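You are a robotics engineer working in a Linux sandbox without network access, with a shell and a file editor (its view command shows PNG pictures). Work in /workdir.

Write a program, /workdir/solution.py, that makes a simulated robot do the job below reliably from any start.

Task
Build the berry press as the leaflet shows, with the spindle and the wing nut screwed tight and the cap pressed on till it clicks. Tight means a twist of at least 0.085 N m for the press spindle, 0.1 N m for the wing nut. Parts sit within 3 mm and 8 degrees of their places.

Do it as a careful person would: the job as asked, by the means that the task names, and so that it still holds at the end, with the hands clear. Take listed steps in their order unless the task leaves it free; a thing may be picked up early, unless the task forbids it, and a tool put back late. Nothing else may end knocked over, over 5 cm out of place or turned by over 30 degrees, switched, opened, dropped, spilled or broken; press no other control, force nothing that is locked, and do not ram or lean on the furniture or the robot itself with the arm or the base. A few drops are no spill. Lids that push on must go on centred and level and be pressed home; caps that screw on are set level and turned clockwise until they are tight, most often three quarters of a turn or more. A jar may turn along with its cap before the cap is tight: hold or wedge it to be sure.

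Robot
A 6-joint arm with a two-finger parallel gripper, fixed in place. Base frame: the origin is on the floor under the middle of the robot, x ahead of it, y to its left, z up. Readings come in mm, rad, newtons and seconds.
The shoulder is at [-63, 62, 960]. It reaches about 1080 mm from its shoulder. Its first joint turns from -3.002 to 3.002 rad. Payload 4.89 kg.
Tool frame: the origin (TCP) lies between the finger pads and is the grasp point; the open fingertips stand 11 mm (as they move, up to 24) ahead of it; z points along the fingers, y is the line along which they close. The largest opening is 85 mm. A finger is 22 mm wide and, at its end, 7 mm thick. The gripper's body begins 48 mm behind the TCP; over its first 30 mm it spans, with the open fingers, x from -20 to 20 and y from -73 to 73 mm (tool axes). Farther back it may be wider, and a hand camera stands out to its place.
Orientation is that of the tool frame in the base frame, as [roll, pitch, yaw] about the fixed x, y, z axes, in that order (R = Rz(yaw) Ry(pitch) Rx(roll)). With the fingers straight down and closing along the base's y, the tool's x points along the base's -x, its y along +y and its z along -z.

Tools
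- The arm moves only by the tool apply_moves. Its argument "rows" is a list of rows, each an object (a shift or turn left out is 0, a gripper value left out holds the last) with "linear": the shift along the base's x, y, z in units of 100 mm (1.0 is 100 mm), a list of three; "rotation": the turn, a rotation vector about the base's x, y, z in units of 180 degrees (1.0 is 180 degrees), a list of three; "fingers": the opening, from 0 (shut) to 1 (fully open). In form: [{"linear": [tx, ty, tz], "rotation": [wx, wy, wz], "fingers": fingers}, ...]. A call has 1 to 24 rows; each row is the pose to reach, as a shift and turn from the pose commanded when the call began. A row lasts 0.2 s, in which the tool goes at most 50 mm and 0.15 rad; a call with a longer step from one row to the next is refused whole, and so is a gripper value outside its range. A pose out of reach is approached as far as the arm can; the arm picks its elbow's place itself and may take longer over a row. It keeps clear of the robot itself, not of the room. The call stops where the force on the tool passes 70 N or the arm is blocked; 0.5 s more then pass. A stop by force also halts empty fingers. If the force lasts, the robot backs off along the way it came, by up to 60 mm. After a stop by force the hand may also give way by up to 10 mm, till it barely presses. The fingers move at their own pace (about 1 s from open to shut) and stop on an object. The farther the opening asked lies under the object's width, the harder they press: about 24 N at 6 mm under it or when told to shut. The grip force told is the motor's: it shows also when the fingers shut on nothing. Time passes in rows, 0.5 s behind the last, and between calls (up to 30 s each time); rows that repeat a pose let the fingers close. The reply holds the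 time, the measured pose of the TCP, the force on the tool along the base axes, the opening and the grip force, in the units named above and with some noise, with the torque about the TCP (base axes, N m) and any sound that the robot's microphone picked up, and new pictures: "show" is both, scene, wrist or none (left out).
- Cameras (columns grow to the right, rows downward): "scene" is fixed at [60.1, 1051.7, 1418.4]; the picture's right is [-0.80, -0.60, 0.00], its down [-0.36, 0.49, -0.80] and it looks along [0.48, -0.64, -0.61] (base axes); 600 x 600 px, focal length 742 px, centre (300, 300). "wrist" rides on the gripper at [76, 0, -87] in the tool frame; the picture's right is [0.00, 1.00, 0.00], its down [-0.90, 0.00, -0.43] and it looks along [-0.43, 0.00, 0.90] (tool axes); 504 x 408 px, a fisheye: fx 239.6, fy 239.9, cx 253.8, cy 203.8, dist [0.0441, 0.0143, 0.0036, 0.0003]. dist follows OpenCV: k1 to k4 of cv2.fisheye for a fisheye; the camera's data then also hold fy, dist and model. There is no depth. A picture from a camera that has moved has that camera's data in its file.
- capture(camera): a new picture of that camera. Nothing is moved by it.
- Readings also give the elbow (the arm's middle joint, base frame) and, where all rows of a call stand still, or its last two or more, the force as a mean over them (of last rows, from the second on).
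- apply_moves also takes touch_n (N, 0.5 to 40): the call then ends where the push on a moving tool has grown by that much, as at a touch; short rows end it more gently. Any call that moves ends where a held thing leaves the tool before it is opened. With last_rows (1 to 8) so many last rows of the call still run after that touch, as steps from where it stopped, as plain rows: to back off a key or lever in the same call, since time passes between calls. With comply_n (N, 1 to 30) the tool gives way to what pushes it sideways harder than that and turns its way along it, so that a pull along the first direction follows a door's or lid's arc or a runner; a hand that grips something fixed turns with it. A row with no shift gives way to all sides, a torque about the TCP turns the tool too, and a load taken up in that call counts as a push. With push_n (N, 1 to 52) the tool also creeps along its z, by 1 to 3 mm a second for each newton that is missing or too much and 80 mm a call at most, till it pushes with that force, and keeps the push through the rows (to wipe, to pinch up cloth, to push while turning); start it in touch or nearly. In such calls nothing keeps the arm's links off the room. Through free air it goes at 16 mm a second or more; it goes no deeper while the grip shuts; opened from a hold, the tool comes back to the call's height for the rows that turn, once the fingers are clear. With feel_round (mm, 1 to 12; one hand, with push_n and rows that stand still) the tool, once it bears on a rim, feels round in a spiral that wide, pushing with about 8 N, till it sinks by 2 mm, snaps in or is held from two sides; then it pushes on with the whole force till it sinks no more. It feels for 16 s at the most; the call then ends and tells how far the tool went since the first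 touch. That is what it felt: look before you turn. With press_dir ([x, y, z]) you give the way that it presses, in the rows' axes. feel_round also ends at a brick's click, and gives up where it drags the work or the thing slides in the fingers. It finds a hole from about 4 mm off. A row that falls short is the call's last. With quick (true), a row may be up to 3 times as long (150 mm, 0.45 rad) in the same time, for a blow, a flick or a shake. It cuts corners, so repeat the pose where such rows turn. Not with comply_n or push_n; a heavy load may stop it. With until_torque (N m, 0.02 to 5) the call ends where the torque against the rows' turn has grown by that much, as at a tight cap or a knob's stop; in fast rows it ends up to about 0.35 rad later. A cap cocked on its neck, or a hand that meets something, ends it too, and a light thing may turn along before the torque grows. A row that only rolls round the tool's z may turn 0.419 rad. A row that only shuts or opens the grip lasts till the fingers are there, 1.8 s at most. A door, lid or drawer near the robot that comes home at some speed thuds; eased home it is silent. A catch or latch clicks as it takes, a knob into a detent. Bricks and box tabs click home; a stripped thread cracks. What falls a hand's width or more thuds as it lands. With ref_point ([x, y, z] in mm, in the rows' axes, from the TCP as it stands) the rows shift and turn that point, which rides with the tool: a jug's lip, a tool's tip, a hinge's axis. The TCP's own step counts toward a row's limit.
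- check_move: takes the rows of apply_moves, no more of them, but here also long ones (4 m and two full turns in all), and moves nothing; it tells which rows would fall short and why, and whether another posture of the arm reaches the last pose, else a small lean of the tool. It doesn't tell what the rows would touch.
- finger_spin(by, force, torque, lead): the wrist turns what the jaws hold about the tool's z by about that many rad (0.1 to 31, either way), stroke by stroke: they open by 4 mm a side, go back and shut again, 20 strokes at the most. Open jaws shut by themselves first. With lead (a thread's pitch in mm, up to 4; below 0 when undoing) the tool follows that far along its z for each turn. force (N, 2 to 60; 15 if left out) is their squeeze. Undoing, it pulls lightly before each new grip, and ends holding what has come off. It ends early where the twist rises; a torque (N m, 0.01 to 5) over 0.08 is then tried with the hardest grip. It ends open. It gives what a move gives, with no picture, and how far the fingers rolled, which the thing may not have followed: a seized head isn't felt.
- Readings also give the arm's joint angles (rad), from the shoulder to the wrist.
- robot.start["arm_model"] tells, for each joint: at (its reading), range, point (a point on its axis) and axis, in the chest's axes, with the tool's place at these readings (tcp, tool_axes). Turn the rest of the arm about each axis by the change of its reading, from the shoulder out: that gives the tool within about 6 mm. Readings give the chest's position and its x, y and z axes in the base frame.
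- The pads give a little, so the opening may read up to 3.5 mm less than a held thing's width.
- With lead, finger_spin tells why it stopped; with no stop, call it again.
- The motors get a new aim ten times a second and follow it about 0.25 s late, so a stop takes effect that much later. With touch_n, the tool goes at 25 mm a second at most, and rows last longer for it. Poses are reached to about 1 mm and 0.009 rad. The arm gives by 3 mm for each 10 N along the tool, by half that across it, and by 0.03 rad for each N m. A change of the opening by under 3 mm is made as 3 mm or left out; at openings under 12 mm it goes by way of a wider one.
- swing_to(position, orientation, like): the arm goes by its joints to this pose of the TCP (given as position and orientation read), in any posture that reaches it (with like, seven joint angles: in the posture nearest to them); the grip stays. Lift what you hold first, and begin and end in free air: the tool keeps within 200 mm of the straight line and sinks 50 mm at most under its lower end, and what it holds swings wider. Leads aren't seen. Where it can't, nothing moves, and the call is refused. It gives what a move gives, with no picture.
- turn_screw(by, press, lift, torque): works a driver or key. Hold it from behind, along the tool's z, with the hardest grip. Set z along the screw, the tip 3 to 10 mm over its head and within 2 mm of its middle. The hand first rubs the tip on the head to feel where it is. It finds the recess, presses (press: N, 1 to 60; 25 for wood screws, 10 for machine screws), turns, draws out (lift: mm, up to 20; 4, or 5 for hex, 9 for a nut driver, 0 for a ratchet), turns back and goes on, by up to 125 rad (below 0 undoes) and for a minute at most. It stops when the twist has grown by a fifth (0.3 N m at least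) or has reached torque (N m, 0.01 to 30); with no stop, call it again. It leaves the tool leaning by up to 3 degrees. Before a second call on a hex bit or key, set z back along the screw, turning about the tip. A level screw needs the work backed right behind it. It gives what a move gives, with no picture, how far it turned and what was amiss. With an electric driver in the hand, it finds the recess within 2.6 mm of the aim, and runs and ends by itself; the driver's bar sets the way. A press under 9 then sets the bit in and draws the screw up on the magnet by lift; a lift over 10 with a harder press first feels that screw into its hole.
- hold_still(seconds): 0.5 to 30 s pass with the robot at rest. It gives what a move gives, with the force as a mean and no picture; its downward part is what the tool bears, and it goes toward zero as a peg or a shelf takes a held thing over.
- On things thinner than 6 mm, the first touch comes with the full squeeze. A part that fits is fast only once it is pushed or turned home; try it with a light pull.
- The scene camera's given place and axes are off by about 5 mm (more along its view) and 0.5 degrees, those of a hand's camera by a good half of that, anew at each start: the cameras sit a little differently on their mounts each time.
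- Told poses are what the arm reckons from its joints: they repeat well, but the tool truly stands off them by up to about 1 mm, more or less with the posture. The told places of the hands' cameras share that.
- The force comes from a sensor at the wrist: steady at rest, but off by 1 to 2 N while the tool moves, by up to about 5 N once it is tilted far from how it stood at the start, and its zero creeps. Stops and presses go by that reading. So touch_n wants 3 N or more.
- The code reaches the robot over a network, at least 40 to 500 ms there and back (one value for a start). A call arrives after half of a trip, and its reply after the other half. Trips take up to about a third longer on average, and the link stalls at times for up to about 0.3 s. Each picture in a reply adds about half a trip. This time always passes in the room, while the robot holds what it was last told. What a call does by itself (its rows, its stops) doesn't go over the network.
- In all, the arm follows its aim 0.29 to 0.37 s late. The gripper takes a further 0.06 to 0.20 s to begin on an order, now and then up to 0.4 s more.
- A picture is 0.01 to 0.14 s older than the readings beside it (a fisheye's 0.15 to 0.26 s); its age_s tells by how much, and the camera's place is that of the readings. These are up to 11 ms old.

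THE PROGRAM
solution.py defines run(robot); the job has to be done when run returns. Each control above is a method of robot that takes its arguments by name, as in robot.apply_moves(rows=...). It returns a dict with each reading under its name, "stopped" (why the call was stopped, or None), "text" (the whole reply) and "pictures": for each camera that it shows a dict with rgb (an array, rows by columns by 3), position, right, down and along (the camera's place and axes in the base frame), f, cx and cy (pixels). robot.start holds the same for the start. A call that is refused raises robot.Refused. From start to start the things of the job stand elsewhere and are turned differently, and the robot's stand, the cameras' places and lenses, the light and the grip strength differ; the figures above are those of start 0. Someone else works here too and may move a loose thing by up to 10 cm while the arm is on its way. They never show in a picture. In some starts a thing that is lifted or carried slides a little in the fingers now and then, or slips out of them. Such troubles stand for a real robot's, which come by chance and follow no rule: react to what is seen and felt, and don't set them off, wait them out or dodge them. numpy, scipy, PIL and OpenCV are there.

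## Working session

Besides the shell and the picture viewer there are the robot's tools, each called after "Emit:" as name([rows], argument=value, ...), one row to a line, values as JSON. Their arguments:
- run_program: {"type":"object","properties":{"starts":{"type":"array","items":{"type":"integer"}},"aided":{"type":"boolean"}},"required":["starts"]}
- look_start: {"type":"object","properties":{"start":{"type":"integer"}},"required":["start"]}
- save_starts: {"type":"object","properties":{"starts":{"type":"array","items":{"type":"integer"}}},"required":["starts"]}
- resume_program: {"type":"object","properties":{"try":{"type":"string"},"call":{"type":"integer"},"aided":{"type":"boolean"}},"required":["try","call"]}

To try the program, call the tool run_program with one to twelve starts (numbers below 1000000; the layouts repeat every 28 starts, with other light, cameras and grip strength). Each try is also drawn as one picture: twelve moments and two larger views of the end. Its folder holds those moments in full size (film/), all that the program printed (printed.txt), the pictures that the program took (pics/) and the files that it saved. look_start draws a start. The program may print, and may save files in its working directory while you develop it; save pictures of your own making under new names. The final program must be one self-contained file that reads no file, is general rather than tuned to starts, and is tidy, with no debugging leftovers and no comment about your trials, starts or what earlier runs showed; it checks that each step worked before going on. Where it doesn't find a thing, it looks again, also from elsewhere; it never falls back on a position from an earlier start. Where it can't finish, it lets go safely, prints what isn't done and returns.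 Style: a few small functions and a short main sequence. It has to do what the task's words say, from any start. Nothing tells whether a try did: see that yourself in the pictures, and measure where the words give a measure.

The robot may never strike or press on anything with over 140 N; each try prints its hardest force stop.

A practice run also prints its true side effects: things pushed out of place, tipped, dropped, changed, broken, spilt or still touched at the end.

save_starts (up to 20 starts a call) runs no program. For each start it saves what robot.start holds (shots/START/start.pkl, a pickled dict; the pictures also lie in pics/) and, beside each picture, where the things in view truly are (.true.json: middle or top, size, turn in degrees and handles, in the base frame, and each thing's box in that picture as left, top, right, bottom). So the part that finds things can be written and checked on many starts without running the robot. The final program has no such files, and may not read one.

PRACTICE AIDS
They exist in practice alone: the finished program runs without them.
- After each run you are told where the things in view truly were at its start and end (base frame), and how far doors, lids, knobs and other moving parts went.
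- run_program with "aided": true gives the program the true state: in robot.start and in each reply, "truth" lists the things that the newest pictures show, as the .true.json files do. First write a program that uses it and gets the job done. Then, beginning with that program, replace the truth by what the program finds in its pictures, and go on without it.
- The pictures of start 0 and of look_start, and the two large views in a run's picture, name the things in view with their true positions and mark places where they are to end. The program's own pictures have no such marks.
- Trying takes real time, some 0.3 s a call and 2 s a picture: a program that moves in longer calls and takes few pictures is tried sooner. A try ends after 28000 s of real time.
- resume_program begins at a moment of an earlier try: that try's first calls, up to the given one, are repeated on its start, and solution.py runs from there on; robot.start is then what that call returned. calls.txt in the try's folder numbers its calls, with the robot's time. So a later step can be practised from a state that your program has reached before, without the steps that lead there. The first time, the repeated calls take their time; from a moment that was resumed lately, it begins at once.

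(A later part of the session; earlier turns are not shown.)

```bash
cd /workdir; cat src/3_vision.py
```

```text
# ---------------------------------------------------------------- seeing

class View:
    """A wrist picture, with the camera's pose and a map of its edges."""

    def __init__(self, picture, hand, mount):
        self.lens, self.hand, self.mount = picture, hand, mount
        self.told = np.eye(4)
        axes = np.column_stack([picture["right"], picture["down"], picture["along"]])
        self.told[:3, :3], self.told[:3, 3] = Rotation.from_matrix(axes).as_matrix(), picture["position"]
        self.image = cv2.GaussianBlur(picture["rgb"].astype(np.float32), (0, 0), 0.7)
        gx, gy = (cv2.Sobel(self.image, -1, *order, scale=1 / 8) for order in ((1, 0), (0, 1)))
        doubled = (gx * gx - gy * gy).sum(2) + 2j * (gx * gy).sum(2)
        crest = abs(doubled) / (cv2.dilate(abs(doubled), np.ones((3, 3))) + 1)
        doubled *= crest / (abs(doubled) + 80)
        self.edge_map = np.dstack([doubled.real, doubled.imag])

    @property
    def camera(self):
        return self.told @ self.mount

    def project(self, points, nudge=np.eye(4)):
        q, lens = apply(inv(self.camera @ nudge), points), self.lens
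        off_axis = np.hypot(q[..., 0], q[..., 1]) + 1e-9
        angle = np.arctan2(off_axis, q[..., 2])
        scale = angle * np.polyval([*lens["dist"][::-1], 1], angle ** 2) / off_axis
        return q[..., :2] * scale[..., None] * (lens["f"], lens["fy"]) + (lens["cx"], lens["cy"])

    def in_frame(self, pixels):
        size = np.array(self.image.shape[1::-1])
        offset = pixels - size / 2
        return (abs(offset) < size / 2 - 4).all(-1) & (norm(offset, axis=-1) < 0.51 * size[0])

    def visible(self, thing, others=()):
        """The thing's edge samples, in its own frame, that nothing hides; foreshortened edges get fewer."""
        eye = self.camera[:3, 3]
        edges = own_edges(thing.kind, apply(inv(thing.pose), eye))
        points = apply(thing.pose, edges[:, :3])
        rays = points - eye
        lengths = norm(np.cross(edges[:, 3:] @ thing.pose[:3, :3].T, rays), axis=1) / norm(rays, axis=1)
        seen = self.in_frame(self.project(points)) & (np.diff(np.cumsum(lengths).round(), prepend=0) > 0)
        ray = thing.at - eye
        for other in (self.hand, *others):
            nearest = eye + ray * np.clip((other.at - eye) @ ray / (ray @ ray), 0, 1)
            if norm(other.at - nearest) > other.kind.radius + thing.kind.radius:
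                continue
            back = inv(other.pose)
            for solid in other.kind.solids:
                seen[seen] = ~solid.hides(apply(back, points[seen]), apply(back, eye))
        return edges[seen]

    def trace(self, pose, edges):
        """Where the edge samples fall in the picture, and their normals there."""
        pixels = self.project(apply(pose, edges[:, :3]))
        along = self.project(apply(pose, edges[:, :3] + 0.2 * edges[:, 3:])) - pixels
        return pixels, along[:, ::-1] * (-1, 1) / (norm(along, axis=1)[:, None] + 1e-9)

    def best_shift(self, pixels, normals, slide):
        """The shift, of up to slide pixels, that lays an outline best on the picture's edges."""
        pixels, normals = (a[::1 + len(a) // 300] for a in (pixels, normals))
        shifts = np.mgrid[-slide:slide + 1, -slide:slide + 1].reshape(2, -1).T
        support = (sample(self.edge_map, pixels + shifts[:, None]) * doubled_angle(normals)).sum((1, 2))
        support = cv2.GaussianBlur(support.reshape(2 * slide + 1, -1), (0, 0), 1.0).ravel()
        return shifts[np.argmax(support * (1 - 0.1 * norm(shifts, axis=1) / max(slide, 1)))]

    def snap(self, pose, edges, reach, slide):
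        """The picture's edges nearest to the model's: their pixels, normals and weights."""
        pixels, normals = self.trace(pose, edges)
        pixels += self.best_shift(pixels, normals, slide)
        steps = np.arange(-reach - 1, reach + 1.01, 0.25)
        line = pixels[:, None] + normals[:, None] * steps[:, None]
        profile = sum(sample(self.image, line + k * normals[:, None, ::-1] * (1, -1)) for k in (-1, 0, 1)) / 3
        slope = norm(profile[:, 4:] - profile[:, :-4], axis=2)
        before, here, after, steps = slope[:, :-2], slope[:, 1:-1], slope[:, 2:], steps[3:-3]
        peaks = np.sqrt(here) * (here >= before) * (here > after)
        pick = np.arange(len(edges)), np.argmax(peaks * np.exp(-(steps / reach) ** 2), 1)
        fine = (before - after)[pick] / np.minimum((before + after - 2 * here)[pick], -1e-6) / 8
        weights = (peaks[pick] / 4.5).clip(0, 1) ** 2 * 100 / (len(edges) + 30)
        return pixels + normals * (steps[pick[1]] + fine.clip(-0.25, 0.25))[:, None], normals, weights

    def shown(self, pose, edges):
        """For each edge sample, how well the picture shows an edge that runs the same way (-1 to 1), and that way."""
        pixels, normals = self.trace(pose, edges)
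        ways = doubled_angle(normals)
        return (sample(self.edge_map, pixels[None])[0] * ways).sum(1), ways

    def support(self, pose, edges):
        """How many of the samples the picture shows; what lines of one direction alone give doesn't count."""
        shown, ways = self.shown(pose, edges)
        return shown.sum() - norm((shown - shown.mean()) @ ways)


def sample(image, pixels):
    return cv2.remap(image, pixels.astype(np.float32), None, cv2.INTER_CUBIC)


def doubled_angle(v):
    return np.stack([v[..., 0] ** 2 - v[..., 1] ** 2, 2 * v[..., 0] * v[..., 1]], -1) / ((v ** 2).sum(-1) + 1e-9)[..., None]


def own_edges(kind, eye):
    edges = np.vstack([solid.edges(eye) for solid in kind.solids])
    for solid in kind.solids:
        edges = edges[~solid.hides(edges[:, :3], eye)]
    return edges


def sightings(views, thing, others):
    return [(view, edges) for view in views if len(edges := view.visible(thing, others))]


def rated(views, thing, others=()):
    """The thing, scored by how much of its outline the pictures show."""
    seen = sightings(views, thing, others)
    shown = sum(view.support(thing.pose, edges) for view, edges in seen)
    return Thing(thing.kind, thing.pose, shown / (sum(len(edges) for _, edges in seen) + 5))


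def best(things):
    return max(things, key=lambda thing: thing.score)


def nudged(pose, step):
    """The pose shifted by step[:3] and turned by step[3:6] hundredths of a radian, in the base's axes."""
    return frame(pose[:3, 3] + step[:3], step[3:6] / 100) @ shifted(pose, -pose[:3, 3])


def fit(views, thing, freedom, others=(), slide=6, mount_freedom=0.0):
    """The thing at the pose that fits the pictures best. freedom: how far each of nudged's steps may go."""
    spread = np.r_[freedom, np.zeros(6) + mount_freedom].astype(float)
    x, free, mount = np.zeros(12), np.flatnonzero(spread), views[0].mount
    for reach, slide in ((1, slide), (3, slide // 2), (2.5, 0), (2, 0), (1.5, 0)):
        pose = nudged(thing.pose, x)
        seen = sightings(views, Thing(thing.kind, pose), others)
        if not seen:
            return Thing(thing.kind, thing.pose, 0.0)
        found = [view.snap(pose, edges, reach, slide) for view, edges in seen]
        weights = np.concatenate([weight for _, _, weight in found])

        def misses(step):
            at, nudge = nudged(thing.pose, x + step), frame(step[6:9], step[9:] / 100)
            return np.concatenate([((view.project(apply(at, edges[:, :3]), nudge) - pixels) * normals).sum(1)
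                                   for (view, edges), (pixels, normals, _) in zip(seen, found)])

        miss = misses(np.zeros(12))
        slopes = np.column_stack([misses(0.1 * np.eye(12)[k]) - miss for k in free]) / 0.1
        prior, step = 1 / spread[free] ** 2, np.zeros(12)
        for tolerance in np.geomspace(reach + slide, reach / 3, 10):
            trust = slopes.T * weights / (1 + ((miss + slopes @ step[free]) / tolerance) ** 2)
            step[free] = -np.linalg.solve(trust @ slopes + np.diag(prior), trust @ miss + prior * x[free])
        x += step
        if np.any(mount_freedom):
            mount[:] = mount @ frame(step[6:9], step[9:] / 100)
    return rated(views, Thing(thing.kind, nudged(thing.pose, x)), others)


class Sweep:
    """The edges that some pictures show in level slices of a region, for sliding a part's outline over."""
    CELL = 2.0

    def __init__(self, views, low, high):
        self.views, self.slices = views, {}
        lines = [a + self.CELL * np.arange((b - a) // (4 * self.CELL) * 4) for a, b in zip(low, high)]
        self.grid = np.dstack(np.meshgrid(*lines, indexing="ij"))

    def slice(self, z):
        z = self.CELL * round(z / self.CELL)
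        if z not in self.slices:
            size = self.grid.shape[1::-1]
            points = np.pad(cv2.resize(self.grid, None, fx=0.25, fy=0.25), ((0, 0), (0, 0), (0, 1)), constant_values=z)
            total, weights = 0, 0.15
            for view in self.views:
                pixels, ray = view.project(points), view.camera[:3, 3] - points
                weight = view.in_frame(pixels) * (pixels[..., 1] < 232) * (ray[..., 2] / norm(ray, axis=2)).clip(0) ** 4
                flat = sample(view.image, cv2.resize(pixels, size))
                gx, gy = (cv2.Sobel(flat, -1, *order, scale=1 / 8) for order in ((0, 1), (1, 0)))
                doubled = np.dstack([(gx * gx - gy * gy).sum(2), 2 * (gx * gy).sum(2)])
                weight = cv2.resize(weight.astype(np.float32), size)[..., None]
                total, weights = total + weight * doubled / (norm(doubled, axis=2)[..., None] + 100), weights + weight
            self.slices[z] = total / weights
        return self.slices[z]

    def scores(self, kind, pose):
        """How well the outline from above fits, with the pose shifted to each cell."""
        edges = own_edges(kind, 1e4 * pose[2, :3])
        edges = edges[abs(edges[:, 3:] @ pose[2, :3]) < 0.8]
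        points = apply(pose, edges[:, :3])
        edges, points = (a[::1 + len(a) // 100] for a in (edges, points))
        votes = -doubled_angle((edges[:, 3:] @ pose[:3, :3].T)[:, :2]).astype(np.float32)
        total = np.zeros(self.grid.shape[:2], np.float32)
        for point, vote in zip(points, votes):
            i, j = np.round(point[:2] / self.CELL).astype(int)
            cut = self.slice(point[2])[max(i, 0):len(total) + min(i, 0), max(j, 0):total.shape[1] + min(j, 0)]
            total[max(-i, 0):, max(-j, 0):][:len(cut), :cut.shape[1]] += cut[..., 0] * vote[0] + cut[..., 1] * vote[1]
        return total / len(points)

    def candidates(self, kind, poses, count, others=()):
        scores = np.array([self.scores(kind, pose) for pose in poses])
        top = scores.max(0)
        peaks = sorted(map(tuple, np.argwhere(top == cv2.dilate(top, np.ones((9, 9))))), key=lambda cell: -top[cell])
        things = (Thing(kind, shifted(poses[scores[:, i, j].argmax()], (*self.grid[i, j], 0)), top[i, j]) for i, j in peaks)
        return list(islice((thing for thing in things if not any(overlap(thing, other) for other in others)), count))


def fit_pan(views, guess, others=(), mount_freedom=0.0):
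    """The pan near the guess: first its place, then the least turn that suits its sockets."""
    outline = Kind("rings", PAN.solids[:2]) if guess.kind is PAN else guess.kind
    pose = fit(views, Thing(outline, guess.pose), (9, 9, 0.3, 0, 0, 0), others, 14, mount_freedom).pose
    turns = np.radians(np.arange(-18, 18, 1.5))
    turned = best(rated(views[:3], Thing(guess.kind, pose @ spin(turn)), others) for turn in turns)
    return fit(views, turned, (2, 2, 0.3, 0, 0, 3), others, 0, mount_freedom)


def calibrate(views, guess):
    """The empty pan's pose, its spout included; the camera's mount, which the views share, is corrected with it."""
    mount, trials = views[0].mount, []
    for ahead in range(-15, 16, 5):
        mount[:] = frame((0, 0, ahead))
        trials.append((fit_pan(views, guess, (), (3, 3, 3, 0.6, 0.6, 0.6)), mount.copy()))
    pan, mount[:] = max(trials, key=lambda trial: trial[0].score)
    spout = best(rated(views, Thing(Kind("spout", SPOUT), pan.pose @ spin(k * PI / 5))) for k in range(10))
    return Thing(PAN, spout.pose, pan.score)


def nearest_views(views, thing, count=3):
    def distance(view):
        pixel = view.project(thing.at + 20 * UP)
        return norm(view.camera[:3, 3] - thing.at) + 1e3 * (not view.in_frame(pixel) or pixel[1] > 235)
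    return sorted(views, key=distance)[:count]


@lru_cache
def in_holder(kind):
    return Kind(kind.name, kind.solids + [kind.holder], kind.period) if kind.holder else kind


def resting_poses(kind):
    turns = np.arange(0, kind.period, PI / 24) if kind.period else [0]
    levels = [BOARD_TOP] if kind.holder or kind.name == PAN.name else [TABLE_TOP, BOARD_TOP]
    leaning = [spin(turn) @ frame((0, 0, TABLE_TOP + 6), (lean, 0, 0)) for lean in kind.leans for turn in np.arange(8) * PI / 4]
    lying = [frame((0, 0, TABLE_TOP + 5 + kind.points[:, 0].max()), turn * UP) @ frame(turn=(0, PI / 2, 0))
             for turn in np.arange(12 * kind.topples) * PI / 12]
    return [frame((0, 0, z), turn * UP) for z in levels for turn in turns] + leaning + lying


def settled(thing):
    """The thing resting flat on the table or the board."""
    pose = frame(thing.at, thing.heading * UP) @ frame(turn=(0, thing.toppled * PI / 2, 0))
    low = apply(pose, thing.kind.points)[:, 2].min()
    return Thing(thing.kind, raised(pose, min(TABLE_TOP - low, BOARD_TOP - low, key=abs)))


def tell_ends(views, cap):
    """The cap with its ends the right way round: the open one has a dark middle."""
    def facing(view, pose):
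        ray = pose[:3, 3] - view.camera[:3, 3]
        return ray @ pose[:3, 2] / norm(ray)

    end_for_end = frame(CAP.points[:, 2].max() * UP, (0, PI, 0))
    view, pose = max(product(views, (cap.pose, cap.pose @ end_for_end)), key=lambda pair: facing(*pair))
    middle, face = (np.median(sample(view.image, view.project(apply(pose, np.insert(ring(radius), 2, 0, 1)))[None]))
                    for radius in (2, 7.5))
    return Thing(CAP, pose if middle < 0.75 * face else pose @ end_for_end, cap.score)


def fit_resting(views, guess, others, slide=3):
    """The part near the guess: flat on the table or the board, unless it fits clearly better tilted."""
    def fit_flat(start, slide):
        return fit(views, start, (5, 5, 0.3, 0, 0, 8 * start.has_heading), others, slide)

    def fit_free(start):
        return fit(views, start, (5, 5, 4, 12, 12, 8 * start.has_heading), others, slide)

    kind, level = guess.kind, frame(guess.at, yaw_of(guess.pose) * UP)
    if guess.points[:, 2].min() > BOARD_TOP + 15:
        return fit_free(guess)
    if kind.holder:
        found = fit_flat(Thing(in_holder(kind), raised(level, BOARD_TOP - level[2, 3])), slide)
        return Thing(kind, found.pose, found.score)
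    if kind.topples:
        ways = [Thing(kind, pose) for pose in resting_poses(kind)[::2]]
        ways = [settled(Thing(kind, shifted(way.pose, guess.middle - way.middle))) for way in ways]
        guess = best(fit_flat(way, slide) for way in ways)
    leaning = [level @ spin(k * PI / 2) @ frame((0, 0, TABLE_TOP + 6 - level[2, 3]), (lean, 0, 0))
               for lean in kind.leans for k in range(4)]
    free = best(fit_free(Thing(kind, pose)) for pose in [guess.pose] + leaning)
    flat = fit_flat(settled(free), 2)
    found = flat if flat.score > 0.85 * free.score else free
    return tell_ends(views, found) if kind is CAP else found
```

```bash
cd /workdir; cat src/4_arm.py src/5_bench.py
```

```text
# ---------------------------------------------------------------- the arm

DOWN = frame(turn=(0, PI, 0))
SHOULDER = np.array([60.0, 0.0, 960.0])     # on the first joint's axis


class Trouble(Exception):
    """A step did not work out, but may be tried again."""


class Stuck(Exception):
    """The job can't go on."""


def tool(at, yaw, lean=(0, 0, 0)):
    return frame(at, lean) @ spin(yaw) @ DOWN


def bearing(point):
    """The way that the arm faces when its wrist is over this point."""
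    x, y = point[:2] - SHOULDER[:2]
    return np.arctan2(y, x) - np.arcsin(min(133.3 / np.hypot(x, y), 1))


def wrist_of(pose):
    """The wrist's pose for a pose of the tool: x along its middle joint's axis, y along its first's."""
    centre = pose[:3, 3] - 242 * pose[:3, 2]
    level = frame(centre, bearing(centre) * UP)
    return level @ frame(turn=(0, np.arctan2(-level[:3, 0] @ pose[:3, 2], -pose[2, 2]), 0))


def strain(pose):
    """A cost under 4 for poses that the arm reaches with ease, rising steeply toward its limits."""
    wrist = wrist_of(pose)
    stretch = norm(apply(wrist, (-99.7, -133.3, 0)) - SHOULDER)
    roll = abs(np.arctan2(wrist[:3, 0] @ pose[:3, 1], -wrist[:3, 0] @ pose[:3, 0]))
    return max(stretch - 793, 175 - stretch, 0) ** 2 + 2e3 * max(roll - 2.6, 0) + roll


def between(start, goal, step=45, turn=0.135):
    """Evenly spaced poses up to the goal; the hand rolls the way that its last joint allows."""
    ends = []
    for pose in (start, goal):
        facing = bearing(pose[:3, 3])
        ends.append(np.r_[pose[:3, 3], facing + wrap(yaw_of(pose @ DOWN) - facing), lean_of(-pose[:3, 2])])
    change = ends[1] - ends[0]
    count = int(np.ceil(max(norm(change[:3]) / step, norm(change[3:]) / turn, 1)))
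    return [tool(q[:3], q[3], q[4:]) for q in np.linspace(*ends, count + 1)[1:]]


def viewpoint(point, offset):
    """A pose from which the point lies at this offset in the tool's axes, leaning outward if it is far."""
    poses = [tool(point, bearing(point)) @ frame(turn=(0, -lean, 0)) @ frame(-np.array(offset))
             for lean in np.arange(0, 0.8, 0.1)]
    return min(poses, key=lambda pose: strain(pose) + 50 * (1 + pose[2, 2]))


class Arm:
    """The robot, moved by poses in the base frame."""

    def __init__(self, robot):
        self.robot, self.mount, self.clicked = robot, np.eye(4), False
        self.read(robot.start)
        self.aim = self.pose

    def read(self, reply):
        self.reply, self.opening = reply, reply["opening"]
        self.pose = frame(reply["position"], Rotation.from_euler("xyz", reply["orientation"]).as_rotvec())
        self.clicked |= any(sound in str(reply.get("heard")) for sound in ("snap", "click"))

    def call(self, control, **arguments):
        """Runs a control that moves the tool as it sees fit."""
        self.read(getattr(self.robot, control)(**arguments))
        self.aim = self.pose

    def follow(self, path, opening=None, **options):
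        """Runs along the poses; tells whether it came to their end."""
        fingers = {} if opening is None else {"fingers": min(opening, 85) / 85}
        for first in range(0, len(path), 24):
            poses = path[first:first + 24]
            rows = [dict(linear=list((pose[:3, 3] - self.aim[:3, 3]) / 100),
                         rotation=list(turn_of(pose @ inv(self.aim)) / PI), **fingers) for pose in poses]
            self.call("apply_moves", rows=rows, **options)
            miss = inv(poses[-1]) @ self.pose
            shift, turn = norm(miss[:3, 3]), norm(turn_of(miss))
            if self.reply["stopped"]:
                return False
            if shift < 1.5 and turn < 0.02:
                self.aim = poses[-1] @ frame(miss[:3, 3] / 2, turn_of(miss) / 2)
            elif first + 24 < len(path) and (shift > 30 or turn > 0.1):
                return False
        return True

    def move(self, goal, opening=None, step=45, turn=0.135, **options):
        return self.follow(between(self.aim, goal, step, turn) + [goal], opening, **options)

    def feel_to(self, goal):
        """Moves gently till the goal or a touch; tells how far above the goal it is then."""
        self.move(goal, step=3.5, touch_n=4)
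        return self.pose[2, 3] - goal[2, 3]

    def press(self, force, **options):
        self.call("apply_moves", rows=[{}] * 8, push_n=force, **options)

    def set_fingers(self, opening):
        self.follow([self.aim], opening)

    def view(self):
        picture = self.robot.capture(camera="wrist")["pictures"]["wrist"]
        return View(picture, Thing(gripper(round(self.opening)), self.pose), self.mount)


# ---------------------------------------------------------------- the bench

WORK_AREA = (200, -100), (790, 1000)
SURVEYS = ([(400, y) for y in range(850, 0, -160)] + [(560, y) for y in range(110, 800, 160)],
           [(600, y) for y in range(830, 0, -160)] + [(360, y) for y in range(110, 950, 160)])
SURE = 0.2      # the score from which a thing counts as found
SEEN = 0.12     # the score from which it counts as seen where it was expected
SLACK = 14      # how much wider than a part the fingers open


@dataclass(eq=False)
class Load(Thing):
    """The part in the hand, with its pose in the tool's frame."""
    width: float = 0.0
    taken_at: np.ndarray = None     # the tool's pose when it was taken


def on_board(pose):
    return frame((*pose[:2, 3], BOARD_TOP), yaw_of(pose) * UP)


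class Bench:
    """What is known of the things on the bench, and the ways to move and look among them."""

    def __init__(self, robot):
        self.arm = Arm(robot)
        self.board = self.leaflet = self.load = None
        self.pan = None     # with all that has been built into it
        self.loose = []
        self.tried = []     # the tool's poses for the grips so far

    def things(self, but=None):
        return [thing for thing in [self.pan] + self.loose if thing not in (None, but)]

    def build_in(self, part, seat):
        self.loose.remove(part)
        self.pan.kind = Kind(PAN.name, self.pan.kind.solids + [solid.placed(seat) for solid in part.kind.solids], PAN.period)

    def carried(self, pose):
        return [Thing(self.load.kind, pose @ self.load.pose)] if self.load else []

    def unload(self):
        """Counts the part in the hand as loose again, where it is now."""
        self.loose += self.carried(self.arm.pose)
        self.load = None

    def gaps(self, pose, opening, enough, but=None):
        """The room between the hand, with its load, and each thing."""
        hand = [Thing(gripper(round(opening)), pose), Thing(CAMERA, pose), Thing(WRIST, wrist_of(pose))] + self.carried(pose)
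        around = filter(None, [TABLE, self.board, self.leaflet] + self.things(but))
        return np.array([min(gap(part, thing, enough) for part in hand) for thing in around])

    def free_place(self, part):
        """A place on the board, near the part, with room round it."""
        places = apply(self.board.pose, [(x, y, 10) for x in range(-100, 51, 25) for y in range(-325, 326, 25)])
        taken = np.vstack([thing.points for thing in self.things(but=part)])
        return min(places, key=lambda place: norm(place - part.at) - 9 * min(norm(taken - place, axis=1).min(), 90))

    def headroom(self, pose, opening, room):
        """How far the hand has to go up from this pose to have that much room."""
        return next((lift for lift in range(0, 200, 10) if self.gaps(raised(pose, lift), opening, room).min() >= room), 200)

    def rise(self):
        arm = self.arm
        arm.move(raised(arm.aim, self.headroom(arm.aim, arm.opening, 15)), step=20)

    def travel(self, goal, opening=None):
        """Goes to the goal over whatever stands in the way."""
        arm = self.arm
        path = [arm.aim] + between(arm.aim, goal, 40, 0.4)
        heights = np.array([pose[2, 3] for pose in path])
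        for k, pose in enumerate(path[1:-1], 1):
            if lift := self.headroom(pose, max(opening or 0, arm.opening), 18):
                heights[k - 1:k + 2] = heights[k - 1:k + 2].clip(pose[2, 3] + lift)
        heights = np.minimum(np.maximum.accumulate(heights), np.maximum.accumulate(heights[::-1])[::-1])
        path = [raised(pose, height - pose[2, 3]) for pose, height in zip(path, heights)]
        corners = [arm.aim, path[0]] + path + [path[-1], goal]
        rows = [pose for start, end in zip(corners, corners[1:]) for pose in between(start, end)]
        arrived = arm.follow(rows, opening)
        self.check_load()
        if not arrived or norm(arm.pose[:3, 3] - goal[:3, 3]) > 8:
            raise Trouble(f"the arm stopped on its way ({arm.reply['stopped']})")

    def check_load(self):
        if self.load and self.arm.opening < self.load.width - 5:
            self.unload()
            part = self.loose[-1]
            part.pose = on_board(part.pose)
            raise Trouble(f"the {part.kind.name} slipped out of the fingers")

    def back_off(self):
        """After a mishap: lets go of what isn't being carried, and gets clear."""
        if not self.load:
            self.arm.set_fingers(self.arm.opening + SLACK)
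        self.rise()

    def view_from(self, pose):
        self.travel(raised(pose, self.headroom(pose, 85, 25)), None if self.load else 85)
        return self.arm.view()

    def close_views(self, thing):
        points = thing.points
        middle, height = (points.min(0) + points.max(0)) / 2, np.ptp(points[:, 2])
        poses = [viewpoint(middle, (20, side, 65 + height / 2)) for side in (-45, 45)]
        return [self.view_from(pose) for pose in sorted(poses, key=lambda pose: norm(pose[:3, 3] - self.arm.aim[:3, 3]))]

    def survey(self, places):
        return [self.view_from(viewpoint(np.array([x, y, BOARD_TOP]), (35, 0, 215))) for x, y in places]

    def find_pan(self, sweep):
        """Looks at the pan from all round, which also tells how the camera sits on its mount."""
        guess = sweep.candidates(PAN, resting_poses(PAN), 1, [self.leaflet])[0]
        stations = (40, 155, 2.4, 0), (20, 165, 0.8, 0), (-15, 155, 0, 0.5), (60, 155, -0.8, 0), (0, 155, -2.4, 0)
        poses = [frame(guess.at, (bearing(guess.at) + yaw) * UP) @ frame((ahead, 0, height), (0, -lean, 0)) @ DOWN
                 for ahead, height, yaw, lean in stations]
        pan = calibrate([self.view_from(pose) for pose in poses], guess)
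        return pan if pan.score > SURE else None

    def find_board(self, sweep):
        poses = [frame((0, 0, TABLE_TOP), turn * UP) for turn in np.radians(np.arange(-5, 5.1, 0.5))]
        self.board = best(fit(sweep.views, guess, (3, 3, 0, 0, 0, 1), (), 2) for guess in sweep.candidates(BOARD, poses, 6))
        self.leaflet = Thing(LEAFLET, self.board.pose @ frame((148, 0, 0)))

    def search(self, sweep, wanted, but=None):
        """The likeliest places for so many parts of each wanted kind, clear of the board and the other things."""
        others = [self.leaflet] + [thing for thing in self.things(but) if thing.score > SEEN]
        fits = [fit_resting(nearest_views(sweep.views, guess), Thing(kind, guess.pose), others) for kind, count in wanted.items()
                for guess in sweep.candidates(in_holder(kind), resting_poses(kind), 3 * count + 4, others)]
        found, missing = [], dict(wanted)
        for thing in sorted(fits, key=lambda thing: -thing.score):
            sunk = self.board.kind.solids[0].distance(apply(inv(self.board.pose), thing.points)).min() < -6
            if missing[thing.kind] and not sunk and not any(overlap(thing, other) for other in others + found):
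                found.append(thing)
                missing[thing.kind] -= 1
        return found

    def take_stock(self):
        """Finds the board, the pan and the parts; looks a second time, from elsewhere, if any is in doubt."""
        views = []
        for places in SURVEYS:
            views += self.survey(places)
            if not self.pan:
                sweep = Sweep(views, *WORK_AREA)
                self.find_board(sweep)
                self.pan = self.find_pan(sweep)
            sweep, self.loose = Sweep(views, *WORK_AREA), []
            self.find_board(sweep)
            for wanted in KIT:
                self.loose += self.search(sweep, wanted)
            if self.pan and sum(part.score > SURE for part in self.loose) == sum(sum(wanted.values()) for wanted in KIT):
                return
        if not self.pan:
            raise Stuck("the pan was not found")

    def measure(self, thing):
        """Measures a thing from close by, if two pictures in a row show it at the same place."""
        views = self.close_views(thing)
        others = self.things(but=thing) + self.carried(self.arm.pose)
        found = fit_pan(views, thing, others) if thing is self.pan else fit_resting(views, thing, others, 8)
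        if found.score < SURE or min(rated([view], found, others).score for view in views) < 0.45 * found.score:
            return False
        thing.pose, thing.score = found.pose, found.score
        return True

    def locate(self, thing):
        """Measures where a thing is now; if it isn't there, looks round the place and then everywhere."""
        for places in (None, None, *SURVEYS):
            if self.measure(thing):
                return
            middle = thing.at[:2]
            area = WORK_AREA if places else (middle - 150, middle + 150)
            sweep = Sweep(self.survey(places or middle + [(-60, -70), (40, 0), (-60, 70)]), *area)
            found = best(self.search(sweep, {thing.kind: 1}, thing) or [thing])
            thing.pose = shifted(thing.pose, (found.at - thing.at) * (1, 1, 0)) if thing is self.pan else found.pose
        if not self.measure(thing):
            raise Stuck(f"the {thing.kind.name} was not found")

    def has_stayed(self, thing, view):
        """Whether a new picture shows the thing where it was measured."""
        others = self.things(but=thing) + self.carried(self.arm.pose)
        found = fit([view], thing, (3, 3, 0, 0, 0, 4 * thing.has_heading), others, 6)
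        sight = thing.middle - view.camera[:3, 3]
        return found.score > SEEN and norm(np.cross(found.points - thing.points, sight), axis=1).max() < 3 * norm(sight)
```

```bash
cd /workdir; cat src/6_build.py
```

```text
# ---------------------------------------------------------------- picking and placing

SPINDLE_TWIST, NUT_TWIST = 0.12, 0.18       # N m, with a margin over what the task asks


def crowding(bench, pose, opening, but=None):
    gaps = bench.gaps(pose, opening, 10, but)
    return 0.5 * ((10 - gaps) ** 2).sum() + 500 * (0.8 - gaps).clip(0).sum()


def easiest_way(seat, period, in_hand):
    """Of the turns at which a part fits its seat, the one that the arm reaches best."""
    ways = [seat @ spin(turn) for turn in np.arange(0, 2 * PI, period or PI / 6)]
    return min(ways, key=lambda way: strain(raised(way @ inv(in_hand), 60)))


def grips_for_seat(part, seat, leans=None):
    """Ways to take a part to its seat: a cost, the tool's poses here and there, and the width between the fingers."""
    for hold in part.kind.holds:
        for yaw, lean in product(hold.yaws, hold.leans if leans is None else leans):
            tips = frame(hold.tips + 11 * abs(np.sin(lean)) * UP, yaw * UP) @ frame(turn=(0, lean, 0))
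            grip = tips @ frame(fingertips(hold.width) * UP) @ DOWN
            there = easiest_way(seat, part.kind.period, inv(grip)) @ grip
            yield hold.cost + 60 * abs(lean), part.pose @ grip, there, hold.width


def grips_for_turning(part, place):
    """Ways to turn a fallen part up by a quarter turn, leaning one way to take it and the other to set it down.
    Failing that, ways to lay it down where the hand can come at it."""
    def way(cost, heading, new_heading, lean, new_lean, roll, depth):
        width = np.ptp(part.kind.points[:, 2]) if roll % PI else part.kind.holds[0].width
        grip = frame((fingertips(width) - depth) * UP, roll * UP) @ DOWN
        here = frame(part.middle, heading * UP) @ frame(turn=(0, lean, 0)) @ grip
        there = frame(place, new_heading * UP) @ frame(turn=(0, new_lean, 0)) @ grip
        low = apply(there @ inv(here), part.points)[:, 2].min()
        return cost + abs(wrap(new_heading - heading)), here, raised(there, place[2] - low), width

    headings = [part.heading] if part.toppled == 1 else ANY_YAW
    for heading, new_heading, lean, roll in product(headings, ANY_YAW, (0.7, 0.87), (0, PI)):
        yield way(20 * (roll == 0), heading, new_heading, lean, lean - PI / 2, roll, 0)
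    for roll in np.arange(4 * (part.toppled == 1)) * PI / 2:
        yield way(200, headings[0], bearing(place) - PI / 2, 0, 0, roll, 5)


def choose_grip(bench, part, grips):
    """The grip with most room and ease at both ends of its way, preferring one that has not been tried."""
    lift, choice = np.ptp(part.points[:, 2]) + 20, (np.inf,)
    grips = [(cost + sum(map(strain, (here, raised(here, lift), raised(there, 60)))), here, there, width)
             for cost, here, there, width in grips]
    for cost, here, there, width in sorted(grips, key=lambda grip: grip[0]):
        if cost < choice[0]:
            cost += crowding(bench, here, width + SLACK, part) + crowding(bench, there, width + SLACK, part)
            cost += 40 * sum(apart(gripper(0), here, tried) < 15 for tried in bench.tried)
            choice = min(choice, (cost, here, there, width), key=lambda grip: grip[0])
    return choice[1:]


def pick(bench, part, grips):
    """Takes the part with the best of the grips; gives the tool's pose at the other end of the way."""
    arm, name = bench.arm, part.kind.name
    grip, there, width = choose_grip(bench, part, grips)
    bench.tried.append(grip)
    above = grip @ frame((apply(inv(grip), part.points)[:, 2].min() - fingertips(width) - 12) * UP)
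    bench.travel(above, width + SLACK)
    if not bench.has_stayed(part, arm.view()):
        raise Trouble(f"the {name} has moved")
    short = arm.feel_to(grip)
    if arm.reply["stopped"]:
        arm.move(raised(arm.pose, 1.5))
    if short < 3:
        arm.set_fingers(0)
    if short >= 3 or abs(arm.opening - width) > 3:
        raise Trouble(f"the fingers missed the {name}")
    in_hand = frame((inv(arm.pose) @ grip)[:3, 3] * (1, 0, 1)) @ inv(grip) @ part.pose
    if not part.has_heading:
        in_hand = in_hand @ spin(np.arctan2(-in_hand[1, 0], in_hand[1, 1]))
    bench.loose.remove(part)
    bench.load = Load(part.kind, in_hand, width=width, taken_at=arm.pose)
    arm.move(raised(grip, 20), step=10)
    bench.check_load()
    return there


def lower(bench, goal, near_enough=5):
    """Lowers the held part to the goal; where it catches, pushes gently and then feels round for the way in."""
    arm, goal = bench.arm, goal.copy()
    for feel in ({}, {"feel_round": 4}, {}, {"feel_round": 6}):
        short = arm.feel_to(raised(goal, -3)) - 3
        bench.check_load()
        if short > 2.5:
            arm.press(10, press_dir=[0, 0, -1], **feel)
            goal[:2, 3], short = arm.pose[:2, 3], arm.pose[2, 3] - goal[2, 3]
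        if short < near_enough:
            return bench.check_load()
    raise Trouble(f"the {bench.load.kind.name} did not go in")


def release(bench, width):
    bench.unload()
    bench.arm.set_fingers(width + SLACK)
    bench.rise()


def set_down(bench, pose):
    bench.travel(raised(pose, 25))
    lower(bench, pose)
    release(bench, bench.load.width)


def fetch(bench, kind, seat):
    """Takes a part, the farthest of its kind. One that has fallen over, or that only a leaning hand can reach,
    is first stood on a free place of the board."""
    for _ in range(6):
        parts = [part for part in bench.loose if part.kind is kind]
        if not parts:
            raise Stuck(f"no {kind.name} was found")
        part = max(parts, key=lambda part: norm(part.at - SHOULDER))
        bench.locate(part)
        grips = list(grips_for_seat(part, bench.pan.pose @ seat))
        if part.toppled:
            grips = grips_for_turning(part, bench.free_place(part))
        elif min(strain(here) for _, here, _, _ in grips) > 200:
            grips = grips_for_seat(part, frame(bench.free_place(part)), np.arange(-0.6, 0.7, 0.15))
        else:
            return pick(bench, part, grips)
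        set_down(bench, pick(bench, part, grips))
    raise Stuck(f"the {kind.name} could not be stood up")


def line_up(bench, seat, period):
    """Brings the held part over its seat, sure that the pan is still there; gives the tool's pose that sets it in."""
    for _ in range(4):
        way = easiest_way(bench.pan.pose @ seat, period, bench.load.pose)
        goal, lift = way @ inv(bench.load.pose), bench.pan.points[:, 2].max() + 14 - way[2, 3]
        bench.travel(raised(goal, lift))
        if bench.has_stayed(bench.pan, bench.arm.view()):
            bench.arm.move(raised(goal, lift - 4))
            return goal
        bench.locate(bench.pan)
    raise Trouble("the pan keeps moving")


def sits_at(bench, part, seat):
    """Looks whether a part that was let go sits at its seat."""
    expected = Thing(part.kind, bench.pan.pose @ seat)
    views, others = bench.close_views(expected), bench.things(but=part)
    if part.kind is NUT:    # its wings may point any way
        expected = best(rated(views, Thing(NUT, expected.pose @ spin(turn)), others) for turn in np.arange(0, PI, 0.05))
    found = fit(views, expected, (1, 1, 5, 2, 2, 8 * part.has_heading), others, 6)
    part.pose, miss = found.pose if found.score > SEEN else on_board(found.pose), inv(expected.pose) @ found.pose
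    return found.score > SEEN and norm(miss[:3, 3]) < 3 and norm(turn_of(miss)) < 0.13


# ---------------------------------------------------------------- the steps of the leaflet

def set_on(bench, seat, near_enough=8):
    lower(bench, line_up(bench, seat, bench.load.kind.period), near_enough)
    release(bench, bench.load.width)


def slide_on(bench, seat):
    """For the plate, whose last few millimetres the palm can't follow past the spindle."""
    set_on(bench, raised(seat, 10))


def start_thread(bench, seat):
    """Sets the held part on its thread and gives it half a turn, till a light pull shows that it has caught."""
    arm, pan, load = bench.arm, bench.pan, bench.load
    for aside in (0, 0), (1.5, 0), (-1.5, 0), (0, 1.5), (0, -1.5):
        wound_up = bearing(pan.at) + PI / 2 - yaw_of(pan.pose) + yaw_of(DOWN @ load.pose)
        lower(bench, line_up(bench, seat @ frame((*aside, 0), wound_up * UP), 2 * PI))
        arm.follow(between(arm.aim, arm.aim @ load.pose @ spin(PI) @ inv(load.pose)), push_n=5)
        came_off = arm.move(raised(arm.pose, 10), step=1.2, touch_n=max(arm.reply["wrist_force"][2], 0) + 6)
        bench.check_load()
        if not came_off:
            return bench.unload()
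    raise Trouble(f"the {load.kind.name} did not catch its thread")


def screw_spindle(bench, seat):
    arm, width = bench.arm, bench.load.width
    start_thread(bench, raised(seat, 6.5))
    for _ in range(6):
        arm.call("finger_spin", by=15, force=15, torque=SPINDLE_TWIST, lead=1.0)
        if "torque" in str(arm.reply["stopped"]):
            return release(bench, width)
        if arm.opening < width - 5:
            break
    raise Stuck("the spindle did not come tight")


def turn_till_tight(arm, goal):
    """Rolls the hand on to the goal; tells whether the nut came tight on the way."""
    at_rest = arm.reply["torque"][2]
    if arm.move(goal, turn=0.39, until_torque=NUT_TWIST):
        return False
    for _ in range(12):     # a fast turn springs back after its stop, so the rest goes in small steps
        arm.follow([arm.aim @ spin(0.1)] * 2)
        if arm.reply["torque"][2] - at_rest > NUT_TWIST:
            return True
    return False


def screw_nut(bench, seat):
    """Half a turn at a time, lifting the open fingers over the wings to go back."""
    arm, load, pan = bench.arm, bench.load, bench.pan
    start_thread(bench, raised(seat, 9.4))
    half_turn = pan.pose @ spin(PI) @ inv(pan.pose)
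    home = tool(apply(pan.pose @ seat, [0, 0, 2 + fingertips(load.width)]), bearing(pan.at) + PI / 2)
    for stroke in range(1, 20):
        grip = raised(home, max(9.4 - 0.75 * stroke, 0.75))
        arm.set_fingers(load.width + SLACK)
        arm.move(raised(half_turn @ grip, 30))
        arm.move(raised(grip, 30), turn=0.39)
        arm.move(grip)
        arm.set_fingers(0)
        if turn_till_tight(arm, raised(half_turn @ grip, -0.75)):
            return release(bench, load.width)
    raise Stuck("the wing nut did not come tight")


def press_cap(bench, seat):
    """Sets the cap on the spindle's tip, then presses it with the shut fingertips till it clicks."""
    arm = bench.arm
    arm.clicked = False
    set_on(bench, raised(seat, 2), 5)
    top = tool(apply(bench.pan.pose @ seat, [0, 0, 18.5 + fingertips(0)]), bearing(bench.pan.at))
    arm.move(raised(top, 20))
    arm.set_fingers(0)
    arm.feel_to(raised(top, -2))
    for force in (15, 30, 42, 52):
        if force <= 30 or not arm.clicked:
            arm.press(force)
    arm.move(raised(arm.pose, 60))
    if not arm.clicked:
        raise Stuck("the cap did not click")


def leaflet_steps():
    """Each part, its seat in the pan's frame and how it is fitted. Every other stave goes in first, to leave room."""
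    sockets = [spin(k * PI / 5) @ frame((48.35, 0, 24), PI / 2 * UP) for k in (0, 2, 4, 6, 8, 1, 3, 5, 7, 9)]
    stack = [(HOOP, 78, 0, set_on), (SPINDLE, 23, 0, screw_spindle), (PLATE, 34, 0, slide_on),
             (BLOCK, 100, 0, set_on), (BLOCK, 114, PI / 2, set_on), (WASHER, 128, 0, set_on),
             (NUT, 136, 0, screw_nut), (CAP, 153, 0, press_cap)]
    return ([(STAVE, seat, set_on) for seat in sockets]
            + [(kind, frame(height * UP, yaw * UP), action) for kind, height, yaw, action in stack])


def install(bench, kind, seat, action):
    """Fetches a part and fits it; after a mishap, tries again with a new grip."""
    for _ in range(8):
        try:
            if bench.load:
                set_down(bench, bench.load.taken_at)
                bench.locate(bench.pan)
            fetch(bench, kind, seat)
            action(bench, seat)
            if sits_at(bench, bench.loose[-1], seat):
                return bench.build_in(bench.loose[-1], seat)
            raise (Trouble if action in (set_on, slide_on) else Stuck)(f"the {kind.name} is not at its seat")
        except Trouble as trouble:
            print(f"Trying again: {trouble}.")
            bench.back_off()
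    raise Stuck(f"the {kind.name} could not be fitted")


def let_go(bench):
    """Sets down what the hand still holds: where it was taken, or else right under the hand."""
    try:
        bench.back_off()
        if bench.load:
            set_down(bench, bench.load.taken_at)
    except (Trouble, bench.arm.robot.Refused):
        if bench.load:
            bench.arm.feel_to(raised(bench.arm.pose, -200))
            release(bench, bench.load.width)


def run(robot):
    bench, steps = Bench(robot), leaflet_steps()
    try:
        bench.take_stock()
        while steps:
            install(bench, *steps[0])
            steps.pop(0)
        print("The press is built.")
    except (Trouble, Stuck, robot.Refused) as reason:
        print(f"Stopped: {reason}. Not done: {', '.join(kind.name for kind, _, _ in steps)}.")
        let_go(bench)
```

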